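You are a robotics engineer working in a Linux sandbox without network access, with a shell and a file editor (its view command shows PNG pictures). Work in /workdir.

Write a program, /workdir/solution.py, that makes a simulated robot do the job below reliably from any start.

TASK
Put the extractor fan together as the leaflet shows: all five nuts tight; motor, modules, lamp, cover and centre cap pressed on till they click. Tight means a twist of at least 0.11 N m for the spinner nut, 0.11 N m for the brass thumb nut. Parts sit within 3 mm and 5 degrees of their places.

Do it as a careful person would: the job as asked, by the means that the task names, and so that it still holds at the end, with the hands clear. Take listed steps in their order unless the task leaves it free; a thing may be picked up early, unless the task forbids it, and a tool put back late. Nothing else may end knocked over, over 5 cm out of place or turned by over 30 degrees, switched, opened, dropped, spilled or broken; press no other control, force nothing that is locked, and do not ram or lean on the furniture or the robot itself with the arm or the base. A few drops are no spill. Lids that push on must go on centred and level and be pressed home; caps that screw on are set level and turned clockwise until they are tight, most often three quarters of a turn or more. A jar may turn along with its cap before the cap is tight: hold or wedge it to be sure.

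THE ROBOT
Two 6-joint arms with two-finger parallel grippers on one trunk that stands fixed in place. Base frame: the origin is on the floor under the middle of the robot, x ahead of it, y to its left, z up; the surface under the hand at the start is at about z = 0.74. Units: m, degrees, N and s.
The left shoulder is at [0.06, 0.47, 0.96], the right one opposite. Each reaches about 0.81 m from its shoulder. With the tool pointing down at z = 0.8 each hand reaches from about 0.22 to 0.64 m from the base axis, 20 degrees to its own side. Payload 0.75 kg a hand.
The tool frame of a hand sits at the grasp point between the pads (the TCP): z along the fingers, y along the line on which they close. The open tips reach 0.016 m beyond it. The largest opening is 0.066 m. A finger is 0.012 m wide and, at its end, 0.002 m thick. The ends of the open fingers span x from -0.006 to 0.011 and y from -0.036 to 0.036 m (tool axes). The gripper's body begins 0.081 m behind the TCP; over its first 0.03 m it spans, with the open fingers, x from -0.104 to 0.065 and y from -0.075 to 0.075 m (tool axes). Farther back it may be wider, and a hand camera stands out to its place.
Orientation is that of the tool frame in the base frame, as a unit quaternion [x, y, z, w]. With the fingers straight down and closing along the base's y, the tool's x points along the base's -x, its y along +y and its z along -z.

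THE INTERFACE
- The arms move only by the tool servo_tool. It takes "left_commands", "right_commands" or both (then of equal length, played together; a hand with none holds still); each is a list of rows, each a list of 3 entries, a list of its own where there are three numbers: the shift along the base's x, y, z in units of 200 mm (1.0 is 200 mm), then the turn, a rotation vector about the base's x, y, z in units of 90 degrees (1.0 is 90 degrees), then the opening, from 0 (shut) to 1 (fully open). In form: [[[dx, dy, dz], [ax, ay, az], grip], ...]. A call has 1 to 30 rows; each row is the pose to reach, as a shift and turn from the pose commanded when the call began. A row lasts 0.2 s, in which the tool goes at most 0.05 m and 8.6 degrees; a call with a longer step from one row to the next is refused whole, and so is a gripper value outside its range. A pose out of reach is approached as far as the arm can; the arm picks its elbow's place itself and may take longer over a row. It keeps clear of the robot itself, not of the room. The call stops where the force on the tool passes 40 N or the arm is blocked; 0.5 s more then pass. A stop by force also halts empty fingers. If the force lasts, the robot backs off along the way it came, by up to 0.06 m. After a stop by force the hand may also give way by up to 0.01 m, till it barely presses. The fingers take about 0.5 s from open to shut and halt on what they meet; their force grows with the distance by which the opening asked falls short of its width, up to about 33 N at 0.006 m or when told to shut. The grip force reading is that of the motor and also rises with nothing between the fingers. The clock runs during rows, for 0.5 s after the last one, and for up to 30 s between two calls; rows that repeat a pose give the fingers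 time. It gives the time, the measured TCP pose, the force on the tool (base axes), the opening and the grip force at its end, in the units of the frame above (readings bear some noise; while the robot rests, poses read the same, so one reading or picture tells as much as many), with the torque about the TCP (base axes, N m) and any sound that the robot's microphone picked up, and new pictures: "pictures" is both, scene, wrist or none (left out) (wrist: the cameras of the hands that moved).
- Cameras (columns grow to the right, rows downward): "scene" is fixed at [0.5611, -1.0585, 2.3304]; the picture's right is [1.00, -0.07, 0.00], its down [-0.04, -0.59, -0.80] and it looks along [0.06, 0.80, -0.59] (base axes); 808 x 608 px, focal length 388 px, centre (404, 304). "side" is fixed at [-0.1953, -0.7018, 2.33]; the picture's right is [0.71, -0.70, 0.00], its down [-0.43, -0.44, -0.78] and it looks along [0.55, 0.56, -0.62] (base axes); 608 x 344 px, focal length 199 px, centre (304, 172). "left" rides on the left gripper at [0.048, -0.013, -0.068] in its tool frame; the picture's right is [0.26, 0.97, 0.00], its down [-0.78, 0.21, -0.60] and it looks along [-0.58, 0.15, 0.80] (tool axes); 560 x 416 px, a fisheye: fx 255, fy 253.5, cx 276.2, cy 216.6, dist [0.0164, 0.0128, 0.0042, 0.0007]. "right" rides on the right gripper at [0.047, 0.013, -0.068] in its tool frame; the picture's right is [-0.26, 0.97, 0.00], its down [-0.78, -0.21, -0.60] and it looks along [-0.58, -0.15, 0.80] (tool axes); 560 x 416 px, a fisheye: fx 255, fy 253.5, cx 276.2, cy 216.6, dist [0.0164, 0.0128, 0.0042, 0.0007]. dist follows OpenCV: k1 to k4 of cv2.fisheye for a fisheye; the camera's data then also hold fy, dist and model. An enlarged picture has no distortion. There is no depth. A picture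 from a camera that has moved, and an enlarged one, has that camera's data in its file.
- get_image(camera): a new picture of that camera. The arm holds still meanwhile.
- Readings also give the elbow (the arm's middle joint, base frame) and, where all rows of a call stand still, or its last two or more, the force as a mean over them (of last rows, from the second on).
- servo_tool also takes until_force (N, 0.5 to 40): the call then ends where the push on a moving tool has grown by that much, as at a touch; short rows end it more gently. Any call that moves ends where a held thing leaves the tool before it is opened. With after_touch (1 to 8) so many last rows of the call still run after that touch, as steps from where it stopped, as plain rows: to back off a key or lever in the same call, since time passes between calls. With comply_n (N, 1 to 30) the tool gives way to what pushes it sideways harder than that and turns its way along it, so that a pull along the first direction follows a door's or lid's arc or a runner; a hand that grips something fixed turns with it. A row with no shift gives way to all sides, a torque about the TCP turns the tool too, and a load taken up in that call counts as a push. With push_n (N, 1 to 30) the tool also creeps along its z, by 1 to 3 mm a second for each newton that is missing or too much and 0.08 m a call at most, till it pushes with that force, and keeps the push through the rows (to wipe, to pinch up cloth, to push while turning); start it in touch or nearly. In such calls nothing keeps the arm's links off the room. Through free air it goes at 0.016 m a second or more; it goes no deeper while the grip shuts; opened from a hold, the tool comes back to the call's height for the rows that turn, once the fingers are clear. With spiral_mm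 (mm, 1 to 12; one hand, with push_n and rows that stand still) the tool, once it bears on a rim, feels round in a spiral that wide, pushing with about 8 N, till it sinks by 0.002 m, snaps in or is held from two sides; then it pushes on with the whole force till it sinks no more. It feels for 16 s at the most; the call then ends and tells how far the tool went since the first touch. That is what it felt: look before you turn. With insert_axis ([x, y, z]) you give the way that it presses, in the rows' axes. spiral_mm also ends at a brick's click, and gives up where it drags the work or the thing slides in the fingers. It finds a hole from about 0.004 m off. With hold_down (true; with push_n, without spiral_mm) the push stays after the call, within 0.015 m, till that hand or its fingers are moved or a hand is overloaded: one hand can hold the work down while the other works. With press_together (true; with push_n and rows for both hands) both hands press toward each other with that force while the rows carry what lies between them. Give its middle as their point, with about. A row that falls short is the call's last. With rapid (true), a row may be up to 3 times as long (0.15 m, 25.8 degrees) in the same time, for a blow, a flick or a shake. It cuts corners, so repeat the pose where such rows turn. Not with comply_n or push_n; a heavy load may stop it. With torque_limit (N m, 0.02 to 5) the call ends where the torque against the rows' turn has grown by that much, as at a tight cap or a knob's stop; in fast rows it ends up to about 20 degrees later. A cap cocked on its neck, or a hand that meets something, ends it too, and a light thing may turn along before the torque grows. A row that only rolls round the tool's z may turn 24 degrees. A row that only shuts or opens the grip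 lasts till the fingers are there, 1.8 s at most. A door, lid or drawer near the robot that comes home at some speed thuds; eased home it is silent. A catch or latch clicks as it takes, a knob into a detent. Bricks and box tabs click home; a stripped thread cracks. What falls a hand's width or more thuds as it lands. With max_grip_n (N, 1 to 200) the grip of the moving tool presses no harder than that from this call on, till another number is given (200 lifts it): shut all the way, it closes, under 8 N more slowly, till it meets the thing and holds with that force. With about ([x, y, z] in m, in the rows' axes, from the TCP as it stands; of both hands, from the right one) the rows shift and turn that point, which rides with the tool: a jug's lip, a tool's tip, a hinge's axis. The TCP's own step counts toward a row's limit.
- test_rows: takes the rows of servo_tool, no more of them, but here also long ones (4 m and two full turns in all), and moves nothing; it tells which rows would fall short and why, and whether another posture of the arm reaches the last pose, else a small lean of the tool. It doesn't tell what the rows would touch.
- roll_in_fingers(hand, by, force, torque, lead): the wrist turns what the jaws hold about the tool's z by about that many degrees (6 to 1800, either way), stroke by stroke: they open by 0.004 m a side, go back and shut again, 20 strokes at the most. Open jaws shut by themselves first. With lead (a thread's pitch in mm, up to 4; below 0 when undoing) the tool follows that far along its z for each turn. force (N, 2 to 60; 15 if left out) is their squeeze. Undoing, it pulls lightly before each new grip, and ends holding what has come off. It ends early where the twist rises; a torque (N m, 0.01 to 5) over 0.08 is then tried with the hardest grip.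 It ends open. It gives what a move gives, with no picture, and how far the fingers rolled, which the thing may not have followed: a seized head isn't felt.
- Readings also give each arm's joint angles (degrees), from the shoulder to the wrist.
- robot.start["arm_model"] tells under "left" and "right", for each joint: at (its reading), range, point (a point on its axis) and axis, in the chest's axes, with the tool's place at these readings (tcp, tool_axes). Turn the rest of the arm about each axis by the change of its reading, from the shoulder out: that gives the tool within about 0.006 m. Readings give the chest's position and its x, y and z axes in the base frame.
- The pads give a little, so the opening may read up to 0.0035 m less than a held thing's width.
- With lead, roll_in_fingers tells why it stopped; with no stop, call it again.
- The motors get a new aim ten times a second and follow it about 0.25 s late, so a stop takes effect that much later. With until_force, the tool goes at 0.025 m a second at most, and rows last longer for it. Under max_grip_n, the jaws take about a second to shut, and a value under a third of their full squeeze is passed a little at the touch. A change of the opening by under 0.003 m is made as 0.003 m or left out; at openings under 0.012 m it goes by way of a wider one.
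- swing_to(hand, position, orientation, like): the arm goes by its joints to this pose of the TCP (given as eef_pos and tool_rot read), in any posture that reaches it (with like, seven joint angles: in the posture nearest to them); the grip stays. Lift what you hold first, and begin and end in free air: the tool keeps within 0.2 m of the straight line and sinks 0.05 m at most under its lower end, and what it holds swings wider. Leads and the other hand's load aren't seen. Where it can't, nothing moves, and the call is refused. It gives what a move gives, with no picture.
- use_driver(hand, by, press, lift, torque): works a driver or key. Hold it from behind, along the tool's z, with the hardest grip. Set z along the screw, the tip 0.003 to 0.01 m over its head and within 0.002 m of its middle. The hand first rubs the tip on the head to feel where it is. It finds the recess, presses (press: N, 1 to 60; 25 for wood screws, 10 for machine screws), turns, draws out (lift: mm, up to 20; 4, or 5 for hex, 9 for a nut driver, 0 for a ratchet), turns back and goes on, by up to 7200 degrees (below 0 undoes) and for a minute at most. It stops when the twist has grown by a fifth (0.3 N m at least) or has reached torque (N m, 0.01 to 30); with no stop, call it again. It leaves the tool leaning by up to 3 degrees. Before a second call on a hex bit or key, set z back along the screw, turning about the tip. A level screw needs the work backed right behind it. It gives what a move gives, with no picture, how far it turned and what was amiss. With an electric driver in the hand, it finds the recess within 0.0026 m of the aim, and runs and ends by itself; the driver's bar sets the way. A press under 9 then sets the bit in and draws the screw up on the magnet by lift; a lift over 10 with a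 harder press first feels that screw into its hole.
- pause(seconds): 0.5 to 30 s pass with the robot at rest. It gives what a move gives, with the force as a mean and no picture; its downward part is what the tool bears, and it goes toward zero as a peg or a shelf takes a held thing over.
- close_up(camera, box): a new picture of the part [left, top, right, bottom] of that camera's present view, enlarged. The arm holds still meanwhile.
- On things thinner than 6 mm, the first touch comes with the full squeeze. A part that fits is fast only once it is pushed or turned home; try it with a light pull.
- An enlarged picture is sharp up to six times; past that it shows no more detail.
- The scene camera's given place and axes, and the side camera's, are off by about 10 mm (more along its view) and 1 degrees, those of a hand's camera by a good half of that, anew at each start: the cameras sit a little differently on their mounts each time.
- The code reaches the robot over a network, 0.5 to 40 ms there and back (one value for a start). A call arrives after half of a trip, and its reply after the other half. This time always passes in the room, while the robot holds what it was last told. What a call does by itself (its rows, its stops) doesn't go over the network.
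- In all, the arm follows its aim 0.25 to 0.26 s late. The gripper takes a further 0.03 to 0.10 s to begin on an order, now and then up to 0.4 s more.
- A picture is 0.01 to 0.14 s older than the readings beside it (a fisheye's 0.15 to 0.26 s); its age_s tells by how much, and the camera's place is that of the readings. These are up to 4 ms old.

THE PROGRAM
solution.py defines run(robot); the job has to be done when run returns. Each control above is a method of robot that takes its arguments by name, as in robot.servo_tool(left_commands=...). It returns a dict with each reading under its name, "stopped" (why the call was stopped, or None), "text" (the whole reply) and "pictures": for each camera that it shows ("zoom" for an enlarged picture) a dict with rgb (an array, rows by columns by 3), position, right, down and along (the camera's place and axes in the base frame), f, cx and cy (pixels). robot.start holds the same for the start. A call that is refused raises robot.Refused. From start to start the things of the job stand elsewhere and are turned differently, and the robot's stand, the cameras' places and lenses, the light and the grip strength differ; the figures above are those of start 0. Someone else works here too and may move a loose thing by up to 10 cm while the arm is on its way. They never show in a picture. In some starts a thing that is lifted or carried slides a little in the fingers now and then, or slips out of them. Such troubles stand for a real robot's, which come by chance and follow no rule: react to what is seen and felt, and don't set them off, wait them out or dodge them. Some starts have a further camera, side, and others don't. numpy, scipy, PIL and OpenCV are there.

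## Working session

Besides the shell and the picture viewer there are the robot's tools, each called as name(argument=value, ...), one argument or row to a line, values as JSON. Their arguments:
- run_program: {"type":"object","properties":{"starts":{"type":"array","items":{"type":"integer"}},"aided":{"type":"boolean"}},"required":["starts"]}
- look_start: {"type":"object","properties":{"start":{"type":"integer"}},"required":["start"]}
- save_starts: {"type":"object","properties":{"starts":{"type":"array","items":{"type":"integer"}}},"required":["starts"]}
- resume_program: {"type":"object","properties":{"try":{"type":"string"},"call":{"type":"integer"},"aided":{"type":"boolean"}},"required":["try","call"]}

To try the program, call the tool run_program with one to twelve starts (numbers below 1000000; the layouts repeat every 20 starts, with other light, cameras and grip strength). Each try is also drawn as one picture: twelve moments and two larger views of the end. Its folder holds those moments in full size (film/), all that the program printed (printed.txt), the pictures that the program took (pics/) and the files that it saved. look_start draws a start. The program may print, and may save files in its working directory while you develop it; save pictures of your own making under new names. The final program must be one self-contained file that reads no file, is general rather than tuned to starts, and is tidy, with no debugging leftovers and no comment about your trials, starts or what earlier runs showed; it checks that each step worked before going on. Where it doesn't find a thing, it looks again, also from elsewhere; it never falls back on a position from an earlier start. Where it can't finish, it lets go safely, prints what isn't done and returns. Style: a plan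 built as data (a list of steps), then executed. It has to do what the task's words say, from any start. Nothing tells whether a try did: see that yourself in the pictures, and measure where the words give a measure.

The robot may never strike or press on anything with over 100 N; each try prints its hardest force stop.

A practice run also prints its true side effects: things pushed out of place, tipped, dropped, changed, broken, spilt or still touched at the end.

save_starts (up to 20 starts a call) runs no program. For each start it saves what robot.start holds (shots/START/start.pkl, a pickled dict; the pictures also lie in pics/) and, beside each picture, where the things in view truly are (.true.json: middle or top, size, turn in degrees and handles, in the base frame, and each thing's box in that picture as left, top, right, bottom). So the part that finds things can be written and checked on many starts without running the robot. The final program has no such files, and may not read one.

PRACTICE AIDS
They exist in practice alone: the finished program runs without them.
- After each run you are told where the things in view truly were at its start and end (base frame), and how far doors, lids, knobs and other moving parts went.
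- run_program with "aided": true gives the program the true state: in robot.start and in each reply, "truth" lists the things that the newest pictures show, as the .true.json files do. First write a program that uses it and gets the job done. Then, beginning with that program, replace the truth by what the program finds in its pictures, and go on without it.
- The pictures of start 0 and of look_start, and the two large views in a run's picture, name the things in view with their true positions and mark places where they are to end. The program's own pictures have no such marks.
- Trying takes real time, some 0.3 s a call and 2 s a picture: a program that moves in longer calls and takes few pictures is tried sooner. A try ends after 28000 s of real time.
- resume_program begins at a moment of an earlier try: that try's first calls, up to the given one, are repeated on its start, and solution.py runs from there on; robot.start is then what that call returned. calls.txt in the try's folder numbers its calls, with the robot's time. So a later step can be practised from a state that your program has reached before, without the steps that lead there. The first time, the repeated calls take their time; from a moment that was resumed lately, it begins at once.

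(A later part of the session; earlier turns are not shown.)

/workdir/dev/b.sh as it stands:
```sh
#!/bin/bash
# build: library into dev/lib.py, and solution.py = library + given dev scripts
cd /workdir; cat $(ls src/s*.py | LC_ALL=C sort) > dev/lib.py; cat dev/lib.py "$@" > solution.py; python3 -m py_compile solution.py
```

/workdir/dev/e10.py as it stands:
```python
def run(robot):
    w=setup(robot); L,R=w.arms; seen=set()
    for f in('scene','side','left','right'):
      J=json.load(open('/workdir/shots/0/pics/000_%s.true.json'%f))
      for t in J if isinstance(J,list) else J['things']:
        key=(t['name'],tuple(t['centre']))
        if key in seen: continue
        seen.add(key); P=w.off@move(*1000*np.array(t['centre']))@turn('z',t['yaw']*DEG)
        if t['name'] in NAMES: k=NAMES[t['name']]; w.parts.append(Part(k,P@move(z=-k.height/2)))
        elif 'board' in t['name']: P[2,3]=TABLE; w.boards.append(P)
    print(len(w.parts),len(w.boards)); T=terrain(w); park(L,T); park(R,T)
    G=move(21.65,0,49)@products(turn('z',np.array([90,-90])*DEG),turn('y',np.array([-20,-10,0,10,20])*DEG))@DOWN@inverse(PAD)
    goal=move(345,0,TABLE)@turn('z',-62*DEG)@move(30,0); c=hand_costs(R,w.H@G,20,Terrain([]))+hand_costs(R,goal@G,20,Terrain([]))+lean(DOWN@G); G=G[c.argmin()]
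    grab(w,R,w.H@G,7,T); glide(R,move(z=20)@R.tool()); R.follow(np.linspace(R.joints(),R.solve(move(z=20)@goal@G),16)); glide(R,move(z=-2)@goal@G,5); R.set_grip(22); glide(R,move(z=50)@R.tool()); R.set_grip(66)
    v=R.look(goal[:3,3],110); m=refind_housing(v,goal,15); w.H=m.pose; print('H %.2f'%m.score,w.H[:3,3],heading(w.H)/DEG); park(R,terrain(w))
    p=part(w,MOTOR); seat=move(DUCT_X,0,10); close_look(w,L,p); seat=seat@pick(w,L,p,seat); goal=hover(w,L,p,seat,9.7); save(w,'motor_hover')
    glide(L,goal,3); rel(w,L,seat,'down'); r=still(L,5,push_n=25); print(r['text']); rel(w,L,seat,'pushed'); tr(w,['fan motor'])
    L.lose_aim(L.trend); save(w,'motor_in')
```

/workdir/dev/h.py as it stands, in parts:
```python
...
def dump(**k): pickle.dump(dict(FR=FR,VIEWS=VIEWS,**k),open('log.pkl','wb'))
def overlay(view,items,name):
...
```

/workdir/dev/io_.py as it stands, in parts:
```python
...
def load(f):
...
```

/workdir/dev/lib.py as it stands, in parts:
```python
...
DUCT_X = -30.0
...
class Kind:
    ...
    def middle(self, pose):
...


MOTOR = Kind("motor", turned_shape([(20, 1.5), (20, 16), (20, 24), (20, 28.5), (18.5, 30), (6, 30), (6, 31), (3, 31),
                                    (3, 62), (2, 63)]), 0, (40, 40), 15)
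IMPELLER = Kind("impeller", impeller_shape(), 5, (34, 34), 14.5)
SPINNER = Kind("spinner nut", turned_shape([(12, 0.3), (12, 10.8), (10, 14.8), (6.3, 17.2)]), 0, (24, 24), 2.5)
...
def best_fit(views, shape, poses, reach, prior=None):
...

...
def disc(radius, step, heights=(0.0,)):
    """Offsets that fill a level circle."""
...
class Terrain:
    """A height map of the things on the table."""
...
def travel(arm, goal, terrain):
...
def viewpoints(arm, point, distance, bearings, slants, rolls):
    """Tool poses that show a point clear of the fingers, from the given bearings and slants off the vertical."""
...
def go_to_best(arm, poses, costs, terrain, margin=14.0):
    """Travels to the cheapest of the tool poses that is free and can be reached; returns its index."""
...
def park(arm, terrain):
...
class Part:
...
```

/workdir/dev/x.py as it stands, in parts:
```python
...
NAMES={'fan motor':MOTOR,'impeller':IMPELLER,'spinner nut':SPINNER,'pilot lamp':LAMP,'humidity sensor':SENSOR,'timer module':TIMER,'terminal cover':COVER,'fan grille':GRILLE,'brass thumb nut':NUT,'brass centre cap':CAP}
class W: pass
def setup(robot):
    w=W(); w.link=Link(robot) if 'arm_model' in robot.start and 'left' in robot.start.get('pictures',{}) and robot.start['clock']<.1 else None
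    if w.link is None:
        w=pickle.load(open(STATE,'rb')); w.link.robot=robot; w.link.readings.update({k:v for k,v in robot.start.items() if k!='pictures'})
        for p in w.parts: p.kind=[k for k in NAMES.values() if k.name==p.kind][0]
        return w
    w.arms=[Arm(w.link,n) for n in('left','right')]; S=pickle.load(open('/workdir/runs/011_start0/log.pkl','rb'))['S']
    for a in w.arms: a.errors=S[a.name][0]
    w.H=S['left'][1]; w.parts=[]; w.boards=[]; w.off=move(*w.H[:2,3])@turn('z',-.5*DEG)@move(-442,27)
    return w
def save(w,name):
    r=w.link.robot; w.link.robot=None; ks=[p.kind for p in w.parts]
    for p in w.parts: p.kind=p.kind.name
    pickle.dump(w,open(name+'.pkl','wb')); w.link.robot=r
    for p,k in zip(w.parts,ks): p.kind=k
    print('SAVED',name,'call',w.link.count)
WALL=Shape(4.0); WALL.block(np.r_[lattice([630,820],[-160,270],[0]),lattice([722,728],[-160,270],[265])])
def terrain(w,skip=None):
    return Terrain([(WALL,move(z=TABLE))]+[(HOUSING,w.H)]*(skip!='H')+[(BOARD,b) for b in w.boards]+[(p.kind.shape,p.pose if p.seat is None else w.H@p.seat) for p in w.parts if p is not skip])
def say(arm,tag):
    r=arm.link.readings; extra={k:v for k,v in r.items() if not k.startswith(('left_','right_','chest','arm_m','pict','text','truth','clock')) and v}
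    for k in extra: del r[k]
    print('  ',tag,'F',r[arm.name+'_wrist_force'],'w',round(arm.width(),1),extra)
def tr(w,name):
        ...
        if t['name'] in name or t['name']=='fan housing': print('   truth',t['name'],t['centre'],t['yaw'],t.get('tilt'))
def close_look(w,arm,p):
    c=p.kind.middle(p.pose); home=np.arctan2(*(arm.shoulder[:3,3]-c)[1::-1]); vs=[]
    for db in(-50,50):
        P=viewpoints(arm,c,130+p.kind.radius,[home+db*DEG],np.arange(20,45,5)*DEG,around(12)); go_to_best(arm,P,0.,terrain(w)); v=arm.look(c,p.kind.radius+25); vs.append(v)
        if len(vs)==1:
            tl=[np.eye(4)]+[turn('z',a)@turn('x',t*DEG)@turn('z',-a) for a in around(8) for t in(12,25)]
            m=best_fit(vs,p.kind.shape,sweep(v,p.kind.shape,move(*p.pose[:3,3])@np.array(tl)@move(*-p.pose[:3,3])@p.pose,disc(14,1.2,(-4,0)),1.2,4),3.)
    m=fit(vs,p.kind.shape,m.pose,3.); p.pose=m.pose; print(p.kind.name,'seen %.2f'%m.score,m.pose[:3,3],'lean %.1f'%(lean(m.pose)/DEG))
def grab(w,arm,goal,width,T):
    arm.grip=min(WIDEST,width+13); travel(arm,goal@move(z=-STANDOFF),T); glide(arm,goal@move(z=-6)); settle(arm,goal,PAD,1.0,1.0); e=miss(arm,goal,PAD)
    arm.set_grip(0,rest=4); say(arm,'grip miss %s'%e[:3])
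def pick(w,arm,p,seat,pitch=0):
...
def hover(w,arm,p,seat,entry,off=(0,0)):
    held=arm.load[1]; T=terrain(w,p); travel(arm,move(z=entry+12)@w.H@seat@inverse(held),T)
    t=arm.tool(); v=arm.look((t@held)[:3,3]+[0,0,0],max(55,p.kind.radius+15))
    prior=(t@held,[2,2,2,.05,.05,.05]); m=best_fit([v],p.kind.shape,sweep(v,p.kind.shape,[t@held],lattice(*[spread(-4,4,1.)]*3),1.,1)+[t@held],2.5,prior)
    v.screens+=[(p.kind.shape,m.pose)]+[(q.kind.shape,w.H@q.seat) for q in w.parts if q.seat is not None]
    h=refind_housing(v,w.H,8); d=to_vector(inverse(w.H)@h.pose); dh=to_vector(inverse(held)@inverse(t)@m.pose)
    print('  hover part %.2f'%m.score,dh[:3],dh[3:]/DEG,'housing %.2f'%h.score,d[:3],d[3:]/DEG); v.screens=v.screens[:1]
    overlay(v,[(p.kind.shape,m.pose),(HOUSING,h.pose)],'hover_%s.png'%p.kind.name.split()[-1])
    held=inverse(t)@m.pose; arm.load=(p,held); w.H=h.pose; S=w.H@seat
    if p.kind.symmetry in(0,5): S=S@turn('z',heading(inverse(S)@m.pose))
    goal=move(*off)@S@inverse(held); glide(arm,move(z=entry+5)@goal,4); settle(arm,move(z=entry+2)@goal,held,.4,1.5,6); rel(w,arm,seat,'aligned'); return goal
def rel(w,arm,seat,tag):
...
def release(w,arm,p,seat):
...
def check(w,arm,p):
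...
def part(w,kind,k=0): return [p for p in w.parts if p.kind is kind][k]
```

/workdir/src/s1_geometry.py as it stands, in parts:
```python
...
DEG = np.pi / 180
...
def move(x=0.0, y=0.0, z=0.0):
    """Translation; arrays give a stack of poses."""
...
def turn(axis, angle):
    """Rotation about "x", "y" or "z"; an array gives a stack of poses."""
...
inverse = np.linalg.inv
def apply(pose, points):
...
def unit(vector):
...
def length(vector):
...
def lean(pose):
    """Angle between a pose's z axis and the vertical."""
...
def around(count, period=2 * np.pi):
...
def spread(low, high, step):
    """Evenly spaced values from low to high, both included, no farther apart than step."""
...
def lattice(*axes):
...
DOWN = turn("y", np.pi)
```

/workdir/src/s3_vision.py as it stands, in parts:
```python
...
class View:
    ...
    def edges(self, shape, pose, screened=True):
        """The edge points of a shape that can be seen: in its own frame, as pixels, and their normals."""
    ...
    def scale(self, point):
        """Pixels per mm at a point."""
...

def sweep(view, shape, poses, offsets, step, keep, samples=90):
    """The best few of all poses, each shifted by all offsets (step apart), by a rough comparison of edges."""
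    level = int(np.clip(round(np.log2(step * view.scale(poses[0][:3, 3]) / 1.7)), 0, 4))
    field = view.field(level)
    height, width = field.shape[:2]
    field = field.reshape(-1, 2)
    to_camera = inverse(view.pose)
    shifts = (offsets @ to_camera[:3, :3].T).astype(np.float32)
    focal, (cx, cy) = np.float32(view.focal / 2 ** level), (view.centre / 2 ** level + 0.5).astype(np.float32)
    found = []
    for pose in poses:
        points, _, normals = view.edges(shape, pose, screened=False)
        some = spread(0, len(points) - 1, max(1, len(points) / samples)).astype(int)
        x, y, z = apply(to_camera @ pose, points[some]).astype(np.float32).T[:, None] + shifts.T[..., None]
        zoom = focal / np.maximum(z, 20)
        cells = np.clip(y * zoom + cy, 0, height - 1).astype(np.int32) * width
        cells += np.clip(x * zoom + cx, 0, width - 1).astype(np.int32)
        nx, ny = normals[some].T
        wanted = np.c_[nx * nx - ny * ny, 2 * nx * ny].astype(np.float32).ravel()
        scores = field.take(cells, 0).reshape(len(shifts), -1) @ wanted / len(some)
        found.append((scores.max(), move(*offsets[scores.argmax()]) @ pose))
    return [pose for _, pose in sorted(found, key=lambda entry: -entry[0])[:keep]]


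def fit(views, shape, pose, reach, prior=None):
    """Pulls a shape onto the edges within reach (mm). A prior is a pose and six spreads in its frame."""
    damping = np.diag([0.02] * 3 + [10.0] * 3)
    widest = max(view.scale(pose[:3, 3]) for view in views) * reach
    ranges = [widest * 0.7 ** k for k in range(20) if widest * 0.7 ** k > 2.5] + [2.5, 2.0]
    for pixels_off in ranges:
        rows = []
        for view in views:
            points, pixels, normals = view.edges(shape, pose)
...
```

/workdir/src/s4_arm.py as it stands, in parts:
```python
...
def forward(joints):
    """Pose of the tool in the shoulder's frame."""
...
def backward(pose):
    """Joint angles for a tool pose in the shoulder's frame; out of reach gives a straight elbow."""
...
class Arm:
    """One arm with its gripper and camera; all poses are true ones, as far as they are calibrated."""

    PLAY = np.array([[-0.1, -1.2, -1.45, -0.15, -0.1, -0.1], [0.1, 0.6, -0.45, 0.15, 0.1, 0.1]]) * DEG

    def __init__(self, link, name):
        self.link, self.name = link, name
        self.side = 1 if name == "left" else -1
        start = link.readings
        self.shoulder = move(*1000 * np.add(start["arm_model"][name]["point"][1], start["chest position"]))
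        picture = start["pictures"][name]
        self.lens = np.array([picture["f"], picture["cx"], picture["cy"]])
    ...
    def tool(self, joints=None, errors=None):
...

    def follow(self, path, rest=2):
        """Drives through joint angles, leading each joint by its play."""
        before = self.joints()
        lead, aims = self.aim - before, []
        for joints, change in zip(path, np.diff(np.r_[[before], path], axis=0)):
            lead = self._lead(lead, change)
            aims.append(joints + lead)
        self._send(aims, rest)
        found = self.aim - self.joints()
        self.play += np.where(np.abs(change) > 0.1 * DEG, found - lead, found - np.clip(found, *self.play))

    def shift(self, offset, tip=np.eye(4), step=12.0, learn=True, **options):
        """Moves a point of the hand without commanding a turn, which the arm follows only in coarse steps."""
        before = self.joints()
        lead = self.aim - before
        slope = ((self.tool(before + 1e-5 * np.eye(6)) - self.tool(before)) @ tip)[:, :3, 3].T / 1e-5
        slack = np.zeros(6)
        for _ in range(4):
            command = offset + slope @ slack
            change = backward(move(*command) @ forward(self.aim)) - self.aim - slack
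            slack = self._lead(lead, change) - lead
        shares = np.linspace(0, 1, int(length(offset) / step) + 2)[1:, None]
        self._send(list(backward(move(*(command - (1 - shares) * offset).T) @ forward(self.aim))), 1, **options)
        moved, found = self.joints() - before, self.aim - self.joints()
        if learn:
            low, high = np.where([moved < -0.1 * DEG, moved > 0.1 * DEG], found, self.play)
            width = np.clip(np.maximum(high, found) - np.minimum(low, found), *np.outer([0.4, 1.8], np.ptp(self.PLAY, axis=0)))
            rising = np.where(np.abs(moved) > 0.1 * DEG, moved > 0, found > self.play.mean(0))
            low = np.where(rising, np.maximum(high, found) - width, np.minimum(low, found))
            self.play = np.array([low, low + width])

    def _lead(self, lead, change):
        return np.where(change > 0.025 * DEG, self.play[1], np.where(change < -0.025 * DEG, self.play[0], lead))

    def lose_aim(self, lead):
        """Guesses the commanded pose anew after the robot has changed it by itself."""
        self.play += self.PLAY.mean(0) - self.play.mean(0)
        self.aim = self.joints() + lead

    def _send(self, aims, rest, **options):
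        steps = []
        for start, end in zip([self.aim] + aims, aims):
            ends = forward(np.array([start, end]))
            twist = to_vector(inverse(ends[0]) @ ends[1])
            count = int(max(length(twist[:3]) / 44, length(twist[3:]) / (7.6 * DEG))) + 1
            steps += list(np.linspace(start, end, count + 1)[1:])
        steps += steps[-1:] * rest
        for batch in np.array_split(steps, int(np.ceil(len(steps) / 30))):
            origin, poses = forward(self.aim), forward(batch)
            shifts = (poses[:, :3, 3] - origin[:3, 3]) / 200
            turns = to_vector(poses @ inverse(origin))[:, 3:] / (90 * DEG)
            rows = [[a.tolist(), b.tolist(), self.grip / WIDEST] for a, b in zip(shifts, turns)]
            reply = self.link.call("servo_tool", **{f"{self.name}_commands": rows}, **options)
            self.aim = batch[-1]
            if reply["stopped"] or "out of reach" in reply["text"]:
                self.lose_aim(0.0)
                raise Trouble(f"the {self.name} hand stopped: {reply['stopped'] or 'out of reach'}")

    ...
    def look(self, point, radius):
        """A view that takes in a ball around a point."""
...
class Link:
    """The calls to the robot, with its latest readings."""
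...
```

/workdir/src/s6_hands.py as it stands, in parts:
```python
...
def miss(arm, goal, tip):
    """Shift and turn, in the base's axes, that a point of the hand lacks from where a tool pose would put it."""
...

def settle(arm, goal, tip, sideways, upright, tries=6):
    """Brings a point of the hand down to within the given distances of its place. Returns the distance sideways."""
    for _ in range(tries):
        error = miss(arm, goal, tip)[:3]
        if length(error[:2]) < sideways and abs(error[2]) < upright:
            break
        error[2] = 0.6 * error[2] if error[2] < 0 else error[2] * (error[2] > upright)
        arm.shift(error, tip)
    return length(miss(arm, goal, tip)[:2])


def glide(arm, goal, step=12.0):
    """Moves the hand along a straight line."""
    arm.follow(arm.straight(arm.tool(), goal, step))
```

```bash
cd /workdir; python3 - <<'E'
import re
p='src/s3_vision.py'; s=open(p).read()
a=s.index('def sweep('); b=s.index('def fit(')
s=s[:a]+'''def sweep(view, shape, poses, offsets, step, keep, samples=90, peaks=1, screened=False):
    """The best few of all poses, each shifted by all offsets (step apart), by a rough comparison of edges."""
    level = int(np.clip(round(np.log2(step * view.scale(poses[0][:3, 3]) / 1.7)), 0, 4))
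    field = view.field(level)
    height, width = field.shape[:2]
    field = field.reshape(-1, 2)
    to_camera = inverse(view.pose)
    shifts = (offsets @ to_camera[:3, :3].T).astype(np.float32)
    focal, (cx, cy) = np.float32(view.focal / 2 ** level), (view.centre / 2 ** level + 0.5).astype(np.float32)
    found = []
    for pose in poses:
        points, _, normals = view.edges(shape, pose, screened)
        if len(points) < 6:
            continue
        some = spread(0, len(points) - 1, max(1, len(points) / samples)).astype(int)
        x, y, z = apply(to_camera @ pose, points[some]).astype(np.float32).T[:, None] + shifts.T[..., None]
        zoom = focal / np.maximum(z, 20)
        cells = np.clip(y * zoom + cy, 0, height - 1).astype(np.int32) * width
        cells += np.clip(x * zoom + cx, 0, width - 1).astype(np.int32)
        nx, ny = normals[some].T
        wanted = np.c_[nx * nx - ny * ny, 2 * nx * ny].astype(np.float32).ravel()
        scores = field.take(cells, 0).reshape(len(shifts), -1) @ wanted / len(some)
        for _ in range(peaks):
            best = offsets[scores.argmax()]
            found.append((scores.max(), move(*best) @ pose))
            scores[length(offsets - best) < 2.3 * step] = -1
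    return [pose for _, pose in sorted(found, key=lambda entry: -entry[0])[:keep]] or [poses[0]]


'''+s[b:]
open(p,'w').write(s)
p='src/s4_arm.py'; s=open(p).read()
a=s.index('    def follow('); b=s.index('    def _send(')
s=s[:a]+'''    def follow(self, path, rest=2):
        """Drives through joint angles, leading each joint by its play."""
        before = self.joints()
        lead, aims = self.aim - before, []
        for joints, change in zip(path, np.diff(np.r_[[before], path], axis=0)):
            lead = self._lead(lead, change)
            aims.append(joints + lead)
        self._send(aims, rest)
        self._learn_play(change)

    def shift(self, offset, tip=np.eye(4), step=12.0, **options):
        """Moves a point of the hand without commanding a turn, which the arm follows only in coarse steps."""
        before = self.joints()
        lead = self.aim - before
        slope = ((self.tool(before + 1e-5 * np.eye(6)) - self.tool(before)) @ tip)[:, :3, 3].T / 1e-5
        slack = np.zeros(6)
        for _ in range(4):
            command = offset + slope @ slack
            change = backward(move(*command) @ forward(self.aim)) - self.aim - slack
            slack = self._lead(lead, change) - lead
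        shares = np.linspace(0, 1, int(length(offset) / step) + 2)[1:, None]
        self._send(list(backward(move(*(command - (1 - shares) * offset).T) @ forward(self.aim))), 1, **options)
        self._learn_play(self.joints() - before)

    def _lead(self, lead, change):
        return np.where(change > 0.025 * DEG, self.play[1], np.where(change < -0.025 * DEG, self.play[0], lead))

    def _learn_play(self, moved):
        """A joint that has just moved is at the end of its play; one that has not is somewhere within it."""
        lead, width = self.aim - self.joints(), np.ptp(self.PLAY, axis=0)
        still = np.array([np.minimum(self.play[0], lead), np.maximum(self.play[1], lead)])
        self.play = np.where(moved > 0.06 * DEG, [lead - width, lead], np.where(moved < -0.06 * DEG, [lead, lead + width], still))

    def lose_aim(self, lead):
        """Guesses the commanded pose anew after the robot has changed it by itself."""
        self.play = self.PLAY.copy()
        self.aim = self.joints() + lead

'''+s[b:]
s=s.replace("PLAY = np.array([[-0.1, -1.2, -1.45, -0.15, -0.1, -0.1], [0.1, 0.6, -0.45, 0.15, 0.1, 0.1]]) * DEG","PLAY = np.array([[-0.1, -0.9, -1.25, -0.1, -0.05, -0.05], [0.1, 0.3, -0.65, 0.1, 0.05, 0.05]]) * DEG")
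open(p,'w').write(s)
p='src/s6_hands.py'; s=open(p).read()
a=s.index('def settle('); b=s.index('def glide(')
s=s[:a]+'''def settle(arm, goal, tip, sideways, upright, tries=5):
    """Brings a point of the hand down to within the given distances of its place. Returns the distance sideways."""
    for _ in range(tries):
        error = miss(arm, goal, tip)[:3]
        if length(error[:2]) < sideways and error[2] > -upright:
            break
        error[2] = min(0.55 * error[2], -0.4)
        arm.shift(error, tip)
    return length(miss(arm, goal, tip)[:2])


'''+s[b:]
open(p,'w').write(s)
E
cat > dev/e9.py <<'E'
def run(robot):
    link=Link(robot); arm=Arm(link,'left'); rng=np.random.default_rng(1); T=Terrain([]); tip=move(z=20); park(Arm(link,'right'),T)
    sh=Arm.shift; out=[]
    def shift(s,*a,**k): sh(s,*a,**k); out.append('%.1f,%.1f,%.1f'%tuple(miss(arm,goal,tip)[:3]))
    Arm.shift=shift
    for k in range(10):
        goal=move(rng.uniform(290,400),rng.uniform(0,120),rng.uniform(880,900))@turn('z',rng.uniform(-2,0))@DOWN
        travel(arm,move(z=50)@goal,T); glide(arm,move(z=22)@goal); goal=move(*rng.normal(0,1,2))@goal; glide(arm,move(z=10)@goal,6); out.clear(); e=miss(arm,goal,tip)
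        settle(arm,goal,tip,.4,1.5,6); a=length(miss(arm,goal,tip)[3:])/DEG; arm.shift(np.r_[0,0,-4],tip)
        print(k,e[:3].round(1),' '.join(out),'ang %.2f'%a)
E
dev/b.sh dev/h.py dev/e9.py
```

```text
(no output)
```

run_program(
  starts=[3],
  aided=true,
)

```text
start 3: the program ran to its end; ended at 111 s after 89 calls; force stops 0; side effects: none; picture: runs/019_start3/film.png
truly, at the start (base frame, m): fan housing middle [0.438, 0.001, 0.779], turned -74.0 degrees; impeller middle [0.442, 0.325, 0.761], turned 171.0 degrees; fan grille middle [0.578, 0.401, 0.761], turned -95.0 degrees; fan motor middle [0.338, 0.213, 0.78], turned 11.0 degrees; spinner nut middle [0.402, 0.452, 0.758], turned -137.0 degrees; timer module middle [0.468, -0.283, 0.764], turned 107.0 degrees; humidity sensor middle [0.304, -0.212, 0.764], turned 122.0 degrees; pilot lamp middle [0.289, -0.25, 0.761], turned 166.0 degrees; terminal cover middle [0.525, -0.46, 0.765], turned -129.0 degrees; brass thumb nut middle [0.322, 0.45, 0.755], turned 131.0 degrees; brass thumb nut middle [0.525, 0.213, 0.755], turned 90.0 degrees; brass thumb nut middle [0.554, -0.379, 0.755], turned -132.0 degrees; brass thumb nut middle [0.581, -0.218, 0.755], turned 108.0 degrees; brass centre cap middle [0.338, -0.357, 0.756], turned 31.0 degrees; fan fittings board middle [0.438, -0.315, 0.744], turned -86.0 degrees; fan parts board middle [0.447, 0.324, 0.744], turned -89.0 degrees
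truly, at the end (base frame, m): fan housing middle [0.438, 0.001, 0.779], turned -74.0 degrees; impeller middle [0.442, 0.325, 0.761], turned 171.0 degrees; fan grille middle [0.578, 0.401, 0.761], turned -95.0 degrees; fan motor middle [0.338, 0.213, 0.78], turned 11.0 degrees; spinner nut middle [0.402, 0.452, 0.758], turned -137.0 degrees; timer module middle [0.468, -0.283, 0.764], turned 107.0 degrees; humidity sensor middle [0.304, -0.212, 0.764], turned 122.0 degrees; pilot lamp middle [0.289, -0.25, 0.761], turned 166.0 degrees; terminal cover middle [0.525, -0.46, 0.765], turned -129.0 degrees; brass thumb nut middle [0.322, 0.45, 0.755], turned 131.0 degrees; brass thumb nut middle [0.525, 0.213, 0.755], turned 90.0 degrees; brass thumb nut middle [0.554, -0.379, 0.755], turned -132.0 degrees; brass thumb nut middle [0.581, -0.218, 0.755], turned 108.0 degrees; brass centre cap middle [0.338, -0.357, 0.756], turned 31.0 degrees; fan parts board middle [0.447, 0.324, 0.744], turned -89.0 degrees; fan fittings board middle [0.438, -0.315, 0.744], turned -86.0 degrees
0 [-0.1 -1.3 -8.5] 0.2,-0.3,-3.0 0.3,0.0,-2.0 0.7,-0.9,-0.3 -0.1,-0.3,2.7 -0.5,0.1,4.2 ang 0.49
1 [  0.    1.7 -10.1] 0.3,-1.5,-1.6 -0.5,-0.2,-1.9 -0.4,-0.2,-1.4 -0.0,0.3,-1.3 -1.0,1.2,3.0 ang 0.53
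2 [ -1.4   2.8 -15.5] 0.2,0.7,-8.2 0.1,-0.8,7.1 0.7,-1.9,9.7 -0.1,-0.0,8.8 -0.1,-0.1,11.1 ang 0.74
3 [  0.1  -0.7 -10.8] 0.2,-0.5,-6.4 -0.4,0.4,-2.8 -0.1,-1.2,0.5 -0.7,-0.1,0.9 0.5,-1.2,-1.1 0.0,0.5,-1.2 -0.4,1.3,0.1 ang 0.93
4 [ -2.3  -1.  -14.6] -2.1,-1.3,-7.6 1.0,-0.3,-3.0 0.7,0.5,0.5 -0.1,0.6,0.6 1.1,-1.6,0.3 -0.3,-0.5,0.1 -0.8,0.4,2.9 ang 0.53
5 [  2.   -0.8 -14.1] 0.3,1.5,-9.3 -0.3,0.4,-5.5 -0.1,0.2,-2.7 0.0,-0.1,-0.9 0.4,-0.7,1.9 ang 1.26
6 [  0.4   1.8 -10.1] 2.0,-0.3,-1.5 -0.6,0.5,-1.9 0.4,-0.8,-2.3 -0.8,1.3,-2.0 0.9,-1.2,-2.1 -0.8,1.1,-1.7 -0.4,0.3,8.2 ang 0.25
7 [ -0.4   1.4 -15. ] 1.1,-0.7,-6.7 1.9,-0.8,-0.0 0.1,1.8,0.5 0.0,-0.4,0.4 2.1,-3.5,10.4 ang 0.88
8 [  0.7  -0.5 -10.5] -0.0,0.1,-5.1 -0.2,0.2,-1.6 0.3,-0.3,-0.1 0.1,0.2,1.9 -0.9,1.6,2.1 ang 0.26
9 [  0.9   2.1 -13.4] 0.9,0.0,-6.5 0.2,-1.3,-2.2 -0.6,-0.4,0.7 -0.7,-0.2,0.6 -0.8,-0.1,0.6 -0.1,0.1,1.0 -1.0,2.2,4.2 ang 0.47
```

```bash
cd /workdir; python3 - <<'E'
p='dev/x.py'; s=open(p).read()
a=s.index('class W: pass'); b=s.index('WALL=')
s=s[:a]+'''class W: pass
KINDS={k.name:k for k in NAMES.values()}
def setup(robot,state=None):
    w=W(); w.link=Link(robot)
    if state:
        D=pickle.load(open('/workdir/runs/'+state+'.pkl','rb')); w.link.readings={**D['readings'],**w.link.readings}; w.link.count=D['count']
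        w.H,w.boards=D['H'],D['boards']; w.parts=[Part(KINDS[k],p,s) for k,p,s in D['parts']]; w.arms=[]
        for d in D['arms']:
            a=Arm.__new__(Arm); a.__dict__.update(d); a.link=w.link; a.load=a.load and (w.parts[a.load[0]],a.load[1]); w.arms.append(a)
        return w
    w.arms=[Arm(w.link,n) for n in('left','right')]; S=pickle.load(open('/workdir/runs/011_start0/log.pkl','rb'))['S']
    for a in w.arms: a.errors=S[a.name][0]
    w.H=S['left'][1]; w.parts=[]; w.boards=[]; w.off=move(*w.H[:2,3])@turn('z',-.5*DEG)@move(-442,27)
    return w
def save(w,name):
    arms=[{**a.__dict__,'link':None,'load':a.load and (w.parts.index(a.load[0]),a.load[1])} for a in w.arms]
    pickle.dump(dict(readings={k:v for k,v in w.link.readings.items() if k!='pictures'},count=w.link.count,H=w.H,boards=w.boards,parts=[(p.kind.name,p.pose,p.seat) for p in w.parts],arms=arms),open(name+'.pkl','wb'))
    print('SAVED',name,'call',w.link.count)
'''+s[b:]
s=s.replace("if not k.startswith(('left_','right_','chest','arm_m','pict','text','truth','clock'))","if not k.startswith(('left','right','chest','arm_m','pict','text','truth','clock'))")
a=s.index('def close_look'); b=s.index('def grab')
s=s[:a]+'''TILTS=np.array([np.eye(4)]+[turn('z',a)@turn('x',t*DEG)@turn('z',-a) for a in around(8) for t in(12,25)])
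def close_look(w,arm,p):
    c=p.kind.middle(p.pose); home=np.arctan2(*(arm.shoulder[:3,3]-c)[1::-1]); ms=[]
    for db in(-50,50):
        P=viewpoints(arm,c,130+p.kind.radius,[home+db*DEG],np.arange(20,45,5)*DEG,around(12)); go_to_best(arm,P,0.,terrain(w)); v=arm.look(c,p.kind.radius+25)
        m=best_fit([v],p.kind.shape,sweep(v,p.kind.shape,move(*p.pose[:3,3])@TILTS@move(*-p.pose[:3,3])@p.pose,disc(14,1.2,(-6,-3,0,3)),1.2,10,peaks=3),2.); ms.append(m)
        print(p.kind.name,'seen %.2f'%m.score,m.pose[:3,3],'lean %.1f'%(lean(m.pose)/DEG)); overlay(v,[(p.kind.shape,m.pose)],'look_%s%d.png'%(p.kind.name.split()[-1],len(ms)))
        p.pose=max(ms,key=lambda m:m.score).pose
'''+s[b:]
s=s.replace("sweep(v,p.kind.shape,[t@held],lattice(*[spread(-4,4,1.)]*3),1.,1)+[t@held],2.5,prior)","sweep(v,p.kind.shape,[t@held],lattice(*[spread(-4,4,.8)]*3),.8,8,peaks=8,screened=True)+[t@held],1.5,prior)")
open(p,'w').write(s)
p='dev/e10.py'; s=open(p).read()
s=s[:s.index("    glide(L,goal,3)")]+'''    r=still(L,3,push_n=25,spiral_mm=4); print(r['text']); rel(w,L,seat,'pushed'); tr(w,['fan motor'])
'''
open(p,'w').write(s)
E
dev/b.sh dev/h.py dev/x.py dev/e10.py
```

```text
(no output)
```

run_program(
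  starts=[0],
  aided=true,
)

```text
start 0: the program ran to its end; ended at 78 s after 41 calls; force stops 1, the hardest at 40 N; side effects: xf housing is still touched; xf motor is still touched; picture: runs/020_start0/film.png
truly, at the start (base frame, m): fan housing middle [0.442, -0.027, 0.779], turned -2.0 degrees; impeller middle [0.349, 0.444, 0.761], turned 164.0 degrees; fan grille middle [0.486, 0.338, 0.761], turned 177.0 degrees; fan motor middle [0.321, 0.216, 0.78], turned -125.0 degrees; spinner nut middle [0.534, 0.189, 0.758], turned 126.0 degrees; timer module middle [0.4, -0.192, 0.764], turned 178.0 degrees; humidity sensor middle [0.322, -0.421, 0.764], turned -19.0 degrees; pilot lamp middle [0.528, -0.367, 0.761], turned 161.0 degrees; terminal cover middle [0.381, -0.351, 0.767], turned -99.0 degrees; brass thumb nut middle [0.354, 0.291, 0.755], turned 48.0 degrees; brass thumb nut middle [0.468, 0.169, 0.75], turned 173.0 degrees; brass thumb nut middle [0.531, -0.23, 0.755], turned 30.0 degrees; brass thumb nut middle [0.577, -0.34, 0.755], turned -90.0 degrees; brass centre cap middle [0.303, -0.175, 0.752], turned 33.0 degrees; fan fittings board middle [0.433, -0.327, 0.744], turned -93.0 degrees; fan parts board middle [0.435, 0.319, 0.744], turned -93.0 degrees
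truly, at the end (base frame, m): fan housing middle [0.371, -0.019, 0.779], turned -59.0 degrees; impeller middle [0.35, 0.444, 0.761], turned 164.0 degrees; fan grille middle [0.486, 0.338, 0.761], turned 177.0 degrees; fan motor middle [0.355, 0.007, 0.778], turned 48.0 degrees; spinner nut middle [0.534, 0.189, 0.758], turned 126.0 degrees; timer module middle [0.4, -0.192, 0.764], turned 178.0 degrees; humidity sensor middle [0.322, -0.421, 0.764], turned -19.0 degrees; pilot lamp middle [0.528, -0.367, 0.761], turned 161.0 degrees; terminal cover middle [0.381, -0.351, 0.767], turned -99.0 degrees; brass thumb nut middle [0.354, 0.291, 0.755], turned 48.0 degrees; brass thumb nut middle [0.468, 0.169, 0.75], turned 173.0 degrees; brass thumb nut middle [0.531, -0.23, 0.755], turned 30.0 degrees; brass thumb nut middle [0.577, -0.34, 0.755], turned -90.0 degrees; brass centre cap middle [0.303, -0.175, 0.752], turned 33.0 degrees; fan fittings board middle [0.433, -0.327, 0.744], turned -93.0 degrees; fan parts board middle [0.435, 0.319, 0.744], turned -93.0 degrees
13 2
   grip miss [-0.45 -1.28 -0.67] F [8.3, 8.7, 7.8] w 3.5 {}
H 0.64 [361.36 -23.95 740.43] -58.77354554456419
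motor seen 0.65 [312.18 212.9  749.42] lean 0.2
motor seen 0.57 [312.01 213.24 749.37] lean 0.0
  cost 1.00 pitch 0
   grip miss [0.75 0.45 1.05] F [-9.9, 8.0, 2.0] w 38.9 {}
  hover part 0.60 [-0.11 -0.18 -0.06] [-0.15  0.21  0.  ] housing 0.54 [ 0.26  0.07 -0.28] [ 0.17  0.18 -0.25]
   aligned [ 0.57 -0.07 18.94] lean 1.0 F [-10.5, 14.7, -4.3] w 38.9 {}
SAVED motor_hover call 39
clock: 78.2
left_eef_pos: [0.3529, 0.0004, 0.7743]
left_tool_rot: [0.974, -0.224, 0.023, -0.002]
left_wrist_force: [10.1, -15.5, 5.1]
left_mean force: [-1.61, 2.34, 8.33]
left_moment: [0.41, 0.36, 0.01]
left_grip_width: 0.0389
left_grip_force: 32.5
left_joint angles: [58.8, 52.3, 0.0, 61.8, -2.3, 64.2, -146.1]
left_elbow: [0.202, 0.236, 1.0959]
right_eef_pos: [0.2924, -0.4405, 1.0018]
right_tool_rot: [0.243, 0.969, -0.001, 0.03]
right_wrist_force: [-1.5, 0.0, -1.4]
right_mean force: [3.05, 0.28, -0.52]
right_moment: [0.11, -0.22, 0.0]
right_grip_width: 0.0659
right_grip_force: 0.0
right_joint angles: [8.4, -24.7, 0.0, 125.6, -1.5, 76.0, 36.9]
right_elbow: [-0.0111, -0.4802, 1.257]
left joints allow a turn about the tool's z of: [30.0, -320.0]
the left tool went since the first touch: [-0.0046, 0.0057, -0.0152]
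chest position: [0.0001, 0.0002, 0.9601]
chest axes: [[1.0, 0.0, 0.0001], [0.0, 1.0, -0.0001], [-0.0001, 0.0001, 1.0]]
heard: snap
stops so far: 1, the hardest at 40 N
stopped in row 3 (left hand): the force on the tool passed its limit at 40 N (the readings are from after the stop); the commanded pose is now the measured one
   pushed [ 0.47  1.33 -5.07] lean 0.5 F [10.1, -15.5, 5.1] w 38.9 {'stopped': 'stopped in row 3 (left hand): the force on the tool passed its limit at 40 N (the readings are from after the stop); the commanded pose is now the measured one', 'the left tool went since the first touch': [-0.0046, 0.0057, -0.0152], 'heard': 'snap', 'stops so far': '1, the hardest at 40 N', 'stopped in row 3 (left hand)': 'the force on the tool passed its limit at 40 N (the readings are from after the stop); the commanded pose is now the measured one'}
   truth fan housing [0.371, -0.019, 0.779] -59.0 0
   truth fan motor [0.355, 0.007, 0.778] 48.0 0
```

```bash
cd /workdir; cat > dev/e9.py <<'E'
def run(robot):
    link=Link(robot); arm=Arm(link,'left'); rng=np.random.default_rng(1); T=Terrain([]); tip=move(z=20); park(Arm(link,'right'),T)
    def raw(d,n=2):
        j=arm.joints(); p=arm.tool()[:3,3]; arm._send([backward(move(*d)@forward(arm.aim))],n-1)
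        print(np.array(d,float),'moved',(arm.tool()[:3,3]-p).round(1),'dq',((arm.joints()-j)/DEG).round(2),'lead',((arm.aim-arm.joints())/DEG).round(2))
    goal=move(345,0,900)@turn('z',-1.)@DOWN
    travel(arm,move(z=50)@goal,T); glide(arm,move(z=10)@goal)
    for k in range(8): raw([0,0,-1])
    for k in range(3): raw([0,0,-3])
    r=unit([285,-470,0]); t=np.array([-r[1],r[0],0])
    for k in range(9): raw(r*1)
    for k in range(3): raw([0,0,-1])
    for k in range(9): raw(-r*1)
    for k in range(3): raw([0,0,-1])
    for k in range(5): raw(t*1)
    for k in range(5): raw(-t*1)
E
dev/b.sh dev/h.py dev/e9.py
```

```text
(no output)
```

run_program(
  starts=[0],
  aided=true,
)

```text
start 0: the program ran to its end; ended at 48 s after 48 calls; force stops 0; side effects: none; picture: runs/021_start0/film.png
truly, at the start (base frame, m): fan housing middle [0.442, -0.027, 0.779], turned -2.0 degrees; impeller middle [0.349, 0.444, 0.761], turned 164.0 degrees; fan grille middle [0.486, 0.338, 0.761], turned 177.0 degrees; fan motor middle [0.321, 0.216, 0.78], turned -125.0 degrees; spinner nut middle [0.534, 0.189, 0.758], turned 126.0 degrees; timer module middle [0.4, -0.192, 0.764], turned 178.0 degrees; humidity sensor middle [0.322, -0.421, 0.764], turned -19.0 degrees; pilot lamp middle [0.528, -0.367, 0.761], turned 161.0 degrees; terminal cover middle [0.381, -0.351, 0.767], turned -99.0 degrees; brass thumb nut middle [0.354, 0.291, 0.755], turned 48.0 degrees; brass thumb nut middle [0.468, 0.169, 0.75], turned 173.0 degrees; brass thumb nut middle [0.531, -0.23, 0.755], turned 30.0 degrees; brass thumb nut middle [0.577, -0.34, 0.755], turned -90.0 degrees; brass centre cap middle [0.303, -0.175, 0.752], turned 33.0 degrees; fan fittings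 board middle [0.433, -0.327, 0.744], turned -93.0 degrees; fan parts board middle [0.435, 0.319, 0.744], turned -93.0 degrees
truly, at the end (base frame, m): fan housing middle [0.442, -0.027, 0.779], turned -2.0 degrees; impeller middle [0.349, 0.444, 0.761], turned 164.0 degrees; fan grille middle [0.486, 0.338, 0.761], turned 177.0 degrees; fan motor middle [0.321, 0.216, 0.78], turned -125.0 degrees; spinner nut middle [0.534, 0.189, 0.758], turned 126.0 degrees; timer module middle [0.4, -0.192, 0.764], turned 178.0 degrees; humidity sensor middle [0.322, -0.421, 0.764], turned -19.0 degrees; pilot lamp middle [0.528, -0.367, 0.761], turned 161.0 degrees; terminal cover middle [0.381, -0.351, 0.767], turned -99.0 degrees; brass thumb nut middle [0.354, 0.291, 0.755], turned 48.0 degrees; brass thumb nut middle [0.468, 0.169, 0.75], turned 173.0 degrees; brass thumb nut middle [0.531, -0.23, 0.755], turned 30.0 degrees; brass thumb nut middle [0.577, -0.34, 0.755], turned -90.0 degrees; brass centre cap middle [0.303, -0.175, 0.752], turned 33.0 degrees; fan fittings board middle [0.433, -0.327, 0.744], turned -93.0 degrees; fan parts board middle [0.435, 0.319, 0.744], turned -93.0 degrees
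 -0.07]
[-0.52  0.86 -0.  ] moved [-1.1  1.  -2.9] dq [-0.04 -0.06  0.67 -0.02 -0.35 -0.04] lead [ 0.02 -0.4  -1.08 -0.05  0.26 -0.03]
[-0.52  0.86 -0.  ] moved [-0.8  1.7 -4.3] dq [ 0.03  0.14  0.57 -0.03 -0.2   0.03] lead [-0.01 -0.85 -1.08 -0.02  0.19 -0.07]
[-0.52  0.86 -0.  ] moved [-1.2  2.  -4.4] dq [ 0.01  0.03  0.81 -0.03 -0.32  0.02] lead [-0.02 -1.18 -1.32  0.01  0.25 -0.08]
[-0.52  0.86 -0.  ] moved [-0.2  0.5 -0.7] dq [ 0.01 -0.12  0.37  0.   -0.24  0.01] lead [-0.03 -1.35 -1.13  0.01  0.24 -0.09]
[-0.52  0.86 -0.  ] moved [-1.3  1.6 -4.8] dq [-0.04  0.05  0.84  0.03 -0.48 -0.04] lead [ 0.01 -1.7  -1.42 -0.02  0.46 -0.05]
[-0.52  0.86 -0.  ] moved [-0.5  1.1 -0.6] dq [ 0.04 -0.21  0.51 -0.06 -0.2   0.04] lead [-0.02 -1.78 -1.39  0.04  0.42 -0.09]
[-0.52  0.86 -0.  ] moved [-0.7  0.9 -0.4] dq [-0.03 -0.14  0.35  0.04 -0.05 -0.04] lead [ 0.   -1.93 -1.21 -0.    0.22 -0.06]
[ 0.  0. -1.] moved [-0.1  0.1  0.1] dq [-0.   -0.04  0.06 -0.   -0.02 -0.  ] lead [ 0.01 -1.85 -1.14 -0.    0.08 -0.06]
[ 0.  0. -1.] moved [ 0.1 -0.2 -0.4] dq [-0.01 -0.17  0.38  0.02 -0.47 -0.01] lead [ 0.01 -1.65 -1.4  -0.02  0.39 -0.05]
[ 0.  0. -1.] moved [-0.4  0.7 -1.4] dq [ 0.02 -0.05  0.37 -0.06 -0.22  0.03] lead [-0.01 -1.56 -1.65  0.04  0.45 -0.08]
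[0.86 0.52 0.  ] moved [-0.   0.1 -0.2] dq [ 0.01 -0.01  0.06  0.   -0.05  0.01] lead [ 0.09 -1.54 -1.72  0.04  0.5   0.02]
[0.86 0.52 0.  ] moved [0.  0.2 0.1] dq [ 0.01 -0.05  0.08  0.   -0.03  0.01] lead [ 0.18 -1.49 -1.8   0.04  0.53  0.11]
[0.86 0.52 0.  ] moved [1.5 0.9 0.2] dq [ 0.18 -0.01 -0.03  0.01  0.03  0.18] lead [ 0.11 -1.48 -1.77  0.03  0.5   0.04]
[0.86 0.52 0.  ] moved [0.4 0.1 0.4] dq [ 0.04  0.01 -0.1   0.    0.09  0.04] lead [ 0.17 -1.49 -1.67  0.03  0.41  0.1 ]
[0.86 0.52 0.  ] moved [ 1.2  0.5 -0.1] dq [ 0.11 -0.03  0.08  0.06 -0.15  0.1 ] lead [ 0.16 -1.46 -1.76 -0.04  0.56  0.1 ]
[-0.86 -0.52 -0.  ] moved [0.  0.1 0.2] dq [ 0.01 -0.03  0.02  0.    0.01  0.01] lead [ 0.05 -1.42 -1.78 -0.04  0.55 -0.01]
[-0.86 -0.52 -0.  ] moved [0.  0.  0.1] dq [ 0.   -0.01 -0.01 -0.    0.01  0.  ] lead [-0.05 -1.42 -1.77 -0.03  0.53 -0.11]
[-0.86 -0.52 -0.  ] moved [-0.5 -0.3  0.1] dq [-0.06 -0.01 -0.01 -0.    0.01 -0.06] lead [-0.1  -1.42 -1.76 -0.03  0.52 -0.15]
[-0.86 -0.52 -0.  ] moved [-0.6 -0.2  0.2] dq [-0.06 -0.05  0.05 -0.   -0.   -0.06] lead [-0.14 -1.37 -1.81 -0.03  0.52 -0.19]
[-0.86 -0.52 -0.  ] moved [-0.9 -0.3  0.1] dq [-0.1  -0.06  0.1  -0.   -0.04 -0.1 ] lead [-0.14 -1.3  -1.91 -0.02  0.56 -0.2 ]
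```

```bash
cd /workdir; head -26 runs/021_start0/printed.txt
```

```text
[ 0.  0. -1.] moved [ 0.   0.5 -3.5] dq [ 0.05  0.32  0.07 -0.07 -0.04  0.32] lead [-0.14  0.42 -1.41  0.13  0.13  0.03]
[ 0.  0. -1.] moved [ 0.2 -0.3 -0.3] dq [-0.02  0.01  0.04  0.06 -0.15 -0.02] lead [-0.13  0.43 -1.29  0.07  0.1   0.06]
[ 0.  0. -1.] moved [-0.4  0.2 -2.2] dq [-0.02 -0.05  0.52  0.   -0.47 -0.02] lead [-0.1   0.51 -1.66  0.07  0.4   0.08]
[ 0.  0. -1.] moved [ 0.1 -0.2 -0.5] dq [-0.    0.08 -0.05  0.   -0.03 -0.  ] lead [-0.1   0.45 -1.46  0.07  0.25  0.08]
[ 0.  0. -1.] moved [-0.   0.2 -2.2] dq [ 0.01  0.01  0.4   0.   -0.41  0.01] lead [-0.11  0.46 -1.71  0.07  0.49  0.07]
[ 0.  0. -1.] moved [-0.1  0.2 -0.3] dq [ 0.02  0.04 -0.02 -0.06  0.08  0.03] lead [-0.13  0.44 -1.54  0.13  0.24  0.04]
[ 0.  0. -1.] moved [ 0.2 -0.3 -0.7] dq [-0.02  0.02  0.09  0.06 -0.21 -0.03] lead [-0.11  0.44 -1.48  0.07  0.29  0.07]
[ 0.  0. -1.] moved [-0.3  0.2 -1.3] dq [-0.02 -0.05  0.35  0.   -0.3   0.14] lead [-0.1   0.52 -1.69  0.07  0.41 -0.07]
[ 0.  0. -3.] moved [ 0.1 -0.  -2.7] dq [-0.01  0.    0.51  0.06 -0.61 -0.02] lead [-0.09  0.6  -1.78  0.02  0.52 -0.05]
[ 0.  0. -3.] moved [ 0.  -0.1 -1.3] dq [-0.01  0.07  0.12  0.   -0.19 -0.01] lead [-0.08  0.62 -1.49  0.02  0.21 -0.05]
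[ 0.  0. -3.] moved [-0.  -0.1 -3.5] dq [-0.01  0.15  0.4   0.   -0.55 -0.01] lead [-0.07  0.57 -1.49  0.02  0.27 -0.04]
[ 0.52 -0.86  0.  ] moved [ 0.   0.3 -1.2] dq [ 0.04  0.07  0.1  -0.06 -0.07  0.04] lead [-0.11  0.79 -2.13  0.07  0.59 -0.09]
[ 0.52 -0.86  0.  ] moved [-0.  -0.1 -3. ] dq [ 0.    0.39 -0.14 -0.02  0.01  0.  ] lead [-0.11  0.7  -2.54  0.09  0.83 -0.09]
[ 0.52 -0.86  0.  ] moved [ 0.4 -0.8  1. ] dq [-0.01  0.21 -0.59 -0.    0.37 -0.01] lead [-0.1   0.78 -2.51  0.09  0.71 -0.08]
[ 0.52 -0.86  0.  ] moved [ 0.3 -0.7 -0.5] dq [-0.01  0.23 -0.34 -0.    0.1  -0.01] lead [-0.09  0.85 -2.73  0.09  0.87 -0.07]
[ 0.52 -0.86  0.  ] moved [ 0.3 -0.5  0.3] dq [-0.    0.16 -0.35  0.    0.19 -0.  ] lead [-0.09  1.   -2.95  0.09  0.94 -0.07]
[ 0.52 -0.86  0.  ] moved [ 1.  -1.5 -0.1] dq [-0.03  0.58 -1.07  0.1   0.54 -0.04] lead [-0.06  0.72 -2.46 -0.01  0.67 -0.03]
[ 0.52 -0.86  0.  ] moved [ 0.8 -1.4 -0.1] dq [-0.    0.48 -0.88 -0.    0.4  -0.  ] lead [-0.06  0.56 -2.17 -0.01  0.54 -0.02]
[ 0.52 -0.86  0.  ] moved [ 0.9 -1.6  0.4] dq [-0.01  0.54 -1.1  -0.    0.55 -0.01] lead [-0.05  0.33 -1.67 -0.01  0.27 -0.02]
[ 0.52 -0.86  0.  ] moved [ 0.4 -0.6 -0.7] dq [ 0.    0.24 -0.32  0.    0.08  0.  ] lead [-0.06  0.41 -1.95 -0.01  0.47 -0.02]
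[ 0.  0. -1.] moved [-0.1 -0.2  0.3] dq [-0.02  0.03 -0.11 -0.    0.08 -0.02] lead [-0.04  0.41 -1.7  -0.01  0.22 -0.  ]
[ 0.  0. -1.] moved [ 0.1 -0.2 -0.2] dq [-0.02 -0.03  0.1   0.06 -0.17 -0.03] lead [-0.02  0.46 -1.65 -0.07  0.22  0.03]
[ 0.  0. -1.] moved [ 0.1 -0.3 -0.2] dq [ 0.01 -0.07  0.16 -0.04 -0.25  0.01] lead [-0.02  0.56 -1.67 -0.03  0.3   0.01]
[-0.52  0.86 -0.  ] moved [-0.3 -0.3 -2.1] dq [-0.04  0.1   0.22  0.   -0.32 -0.04] lead [ 0.02  0.14 -1.29 -0.03  0.34  0.06]
[-0.52  0.86 -0.  ] moved [-0.   0.9 -1.3] dq [ 0.03 -0.02  0.3   0.04 -0.12  0.13] lead [-0.01 -0.15 -1.   -0.07  0.18 -0.07]
[-0.52  0.86 -0.  ] moved [-1.1  1.  -2.9] dq [-0.04 -0.06  0.67 -0.02 -0.35 -0.04] lead [ 0.02 -0.4  -1.08 -0.05  0.26 -0.03]
```

```bash
cd /workdir; cat >> dev/x.py <<'E'
def brief(r): print('    reply',round(r['clock'],1),[l for l in r['text'].split('\n') if not l.startswith(('left_','right_','chest','clock','left joints','right joints','stops so'))])
def push(w,arm,seat,**k):
    r=still(arm,3,**k); brief(r); arm.lose_aim(0. if r['stopped'] else arm.PLAY.mean(0)); rel(w,arm,seat,'pushed'); return r
def say(arm,tag):
    r=arm.link.readings; print('  ',tag,'F',r[arm.name+'_wrist_force'],'w',round(arm.width(),1))
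E
cat > dev/e12.py <<'E'
def run(robot):
    w=setup(robot,'020_start0/motor_hover'); L,R=w.arms
    p=part(w,MOTOR); seat=move(DUCT_X,0,6); push(w,L,seat,push_n=15,spiral_mm=4); release(w,L,p,seat); check(w,L,p); tr(w,['fan motor']); save(w,'motor_in')
    p=part(w,IMPELLER); seat=move(DUCT_X,0,37); close_look(w,L,p); seat=seat@pick(w,L,p,seat); goal=hover(w,L,p,seat,32); save(w,'imp_hover')
    push(w,L,seat,push_n=8,spiral_mm=4); tr(w,['impeller']); release(w,L,p,seat); check(w,L,p); tr(w,['impeller']); save(w,'imp_in')
    p=part(w,SPINNER); seat=move(DUCT_X,0,61); close_look(w,L,p); seat=seat@pick(w,L,p,seat); goal=hover(w,L,p,seat,8); save(w,'sp_hover')
    push(w,L,seat,push_n=5,spiral_mm=3); tr(w,['spinner nut']);  save(w,'sp_on')
E
dev/b.sh dev/h.py dev/x.py dev/e12.py
```

```text
(no output)
```

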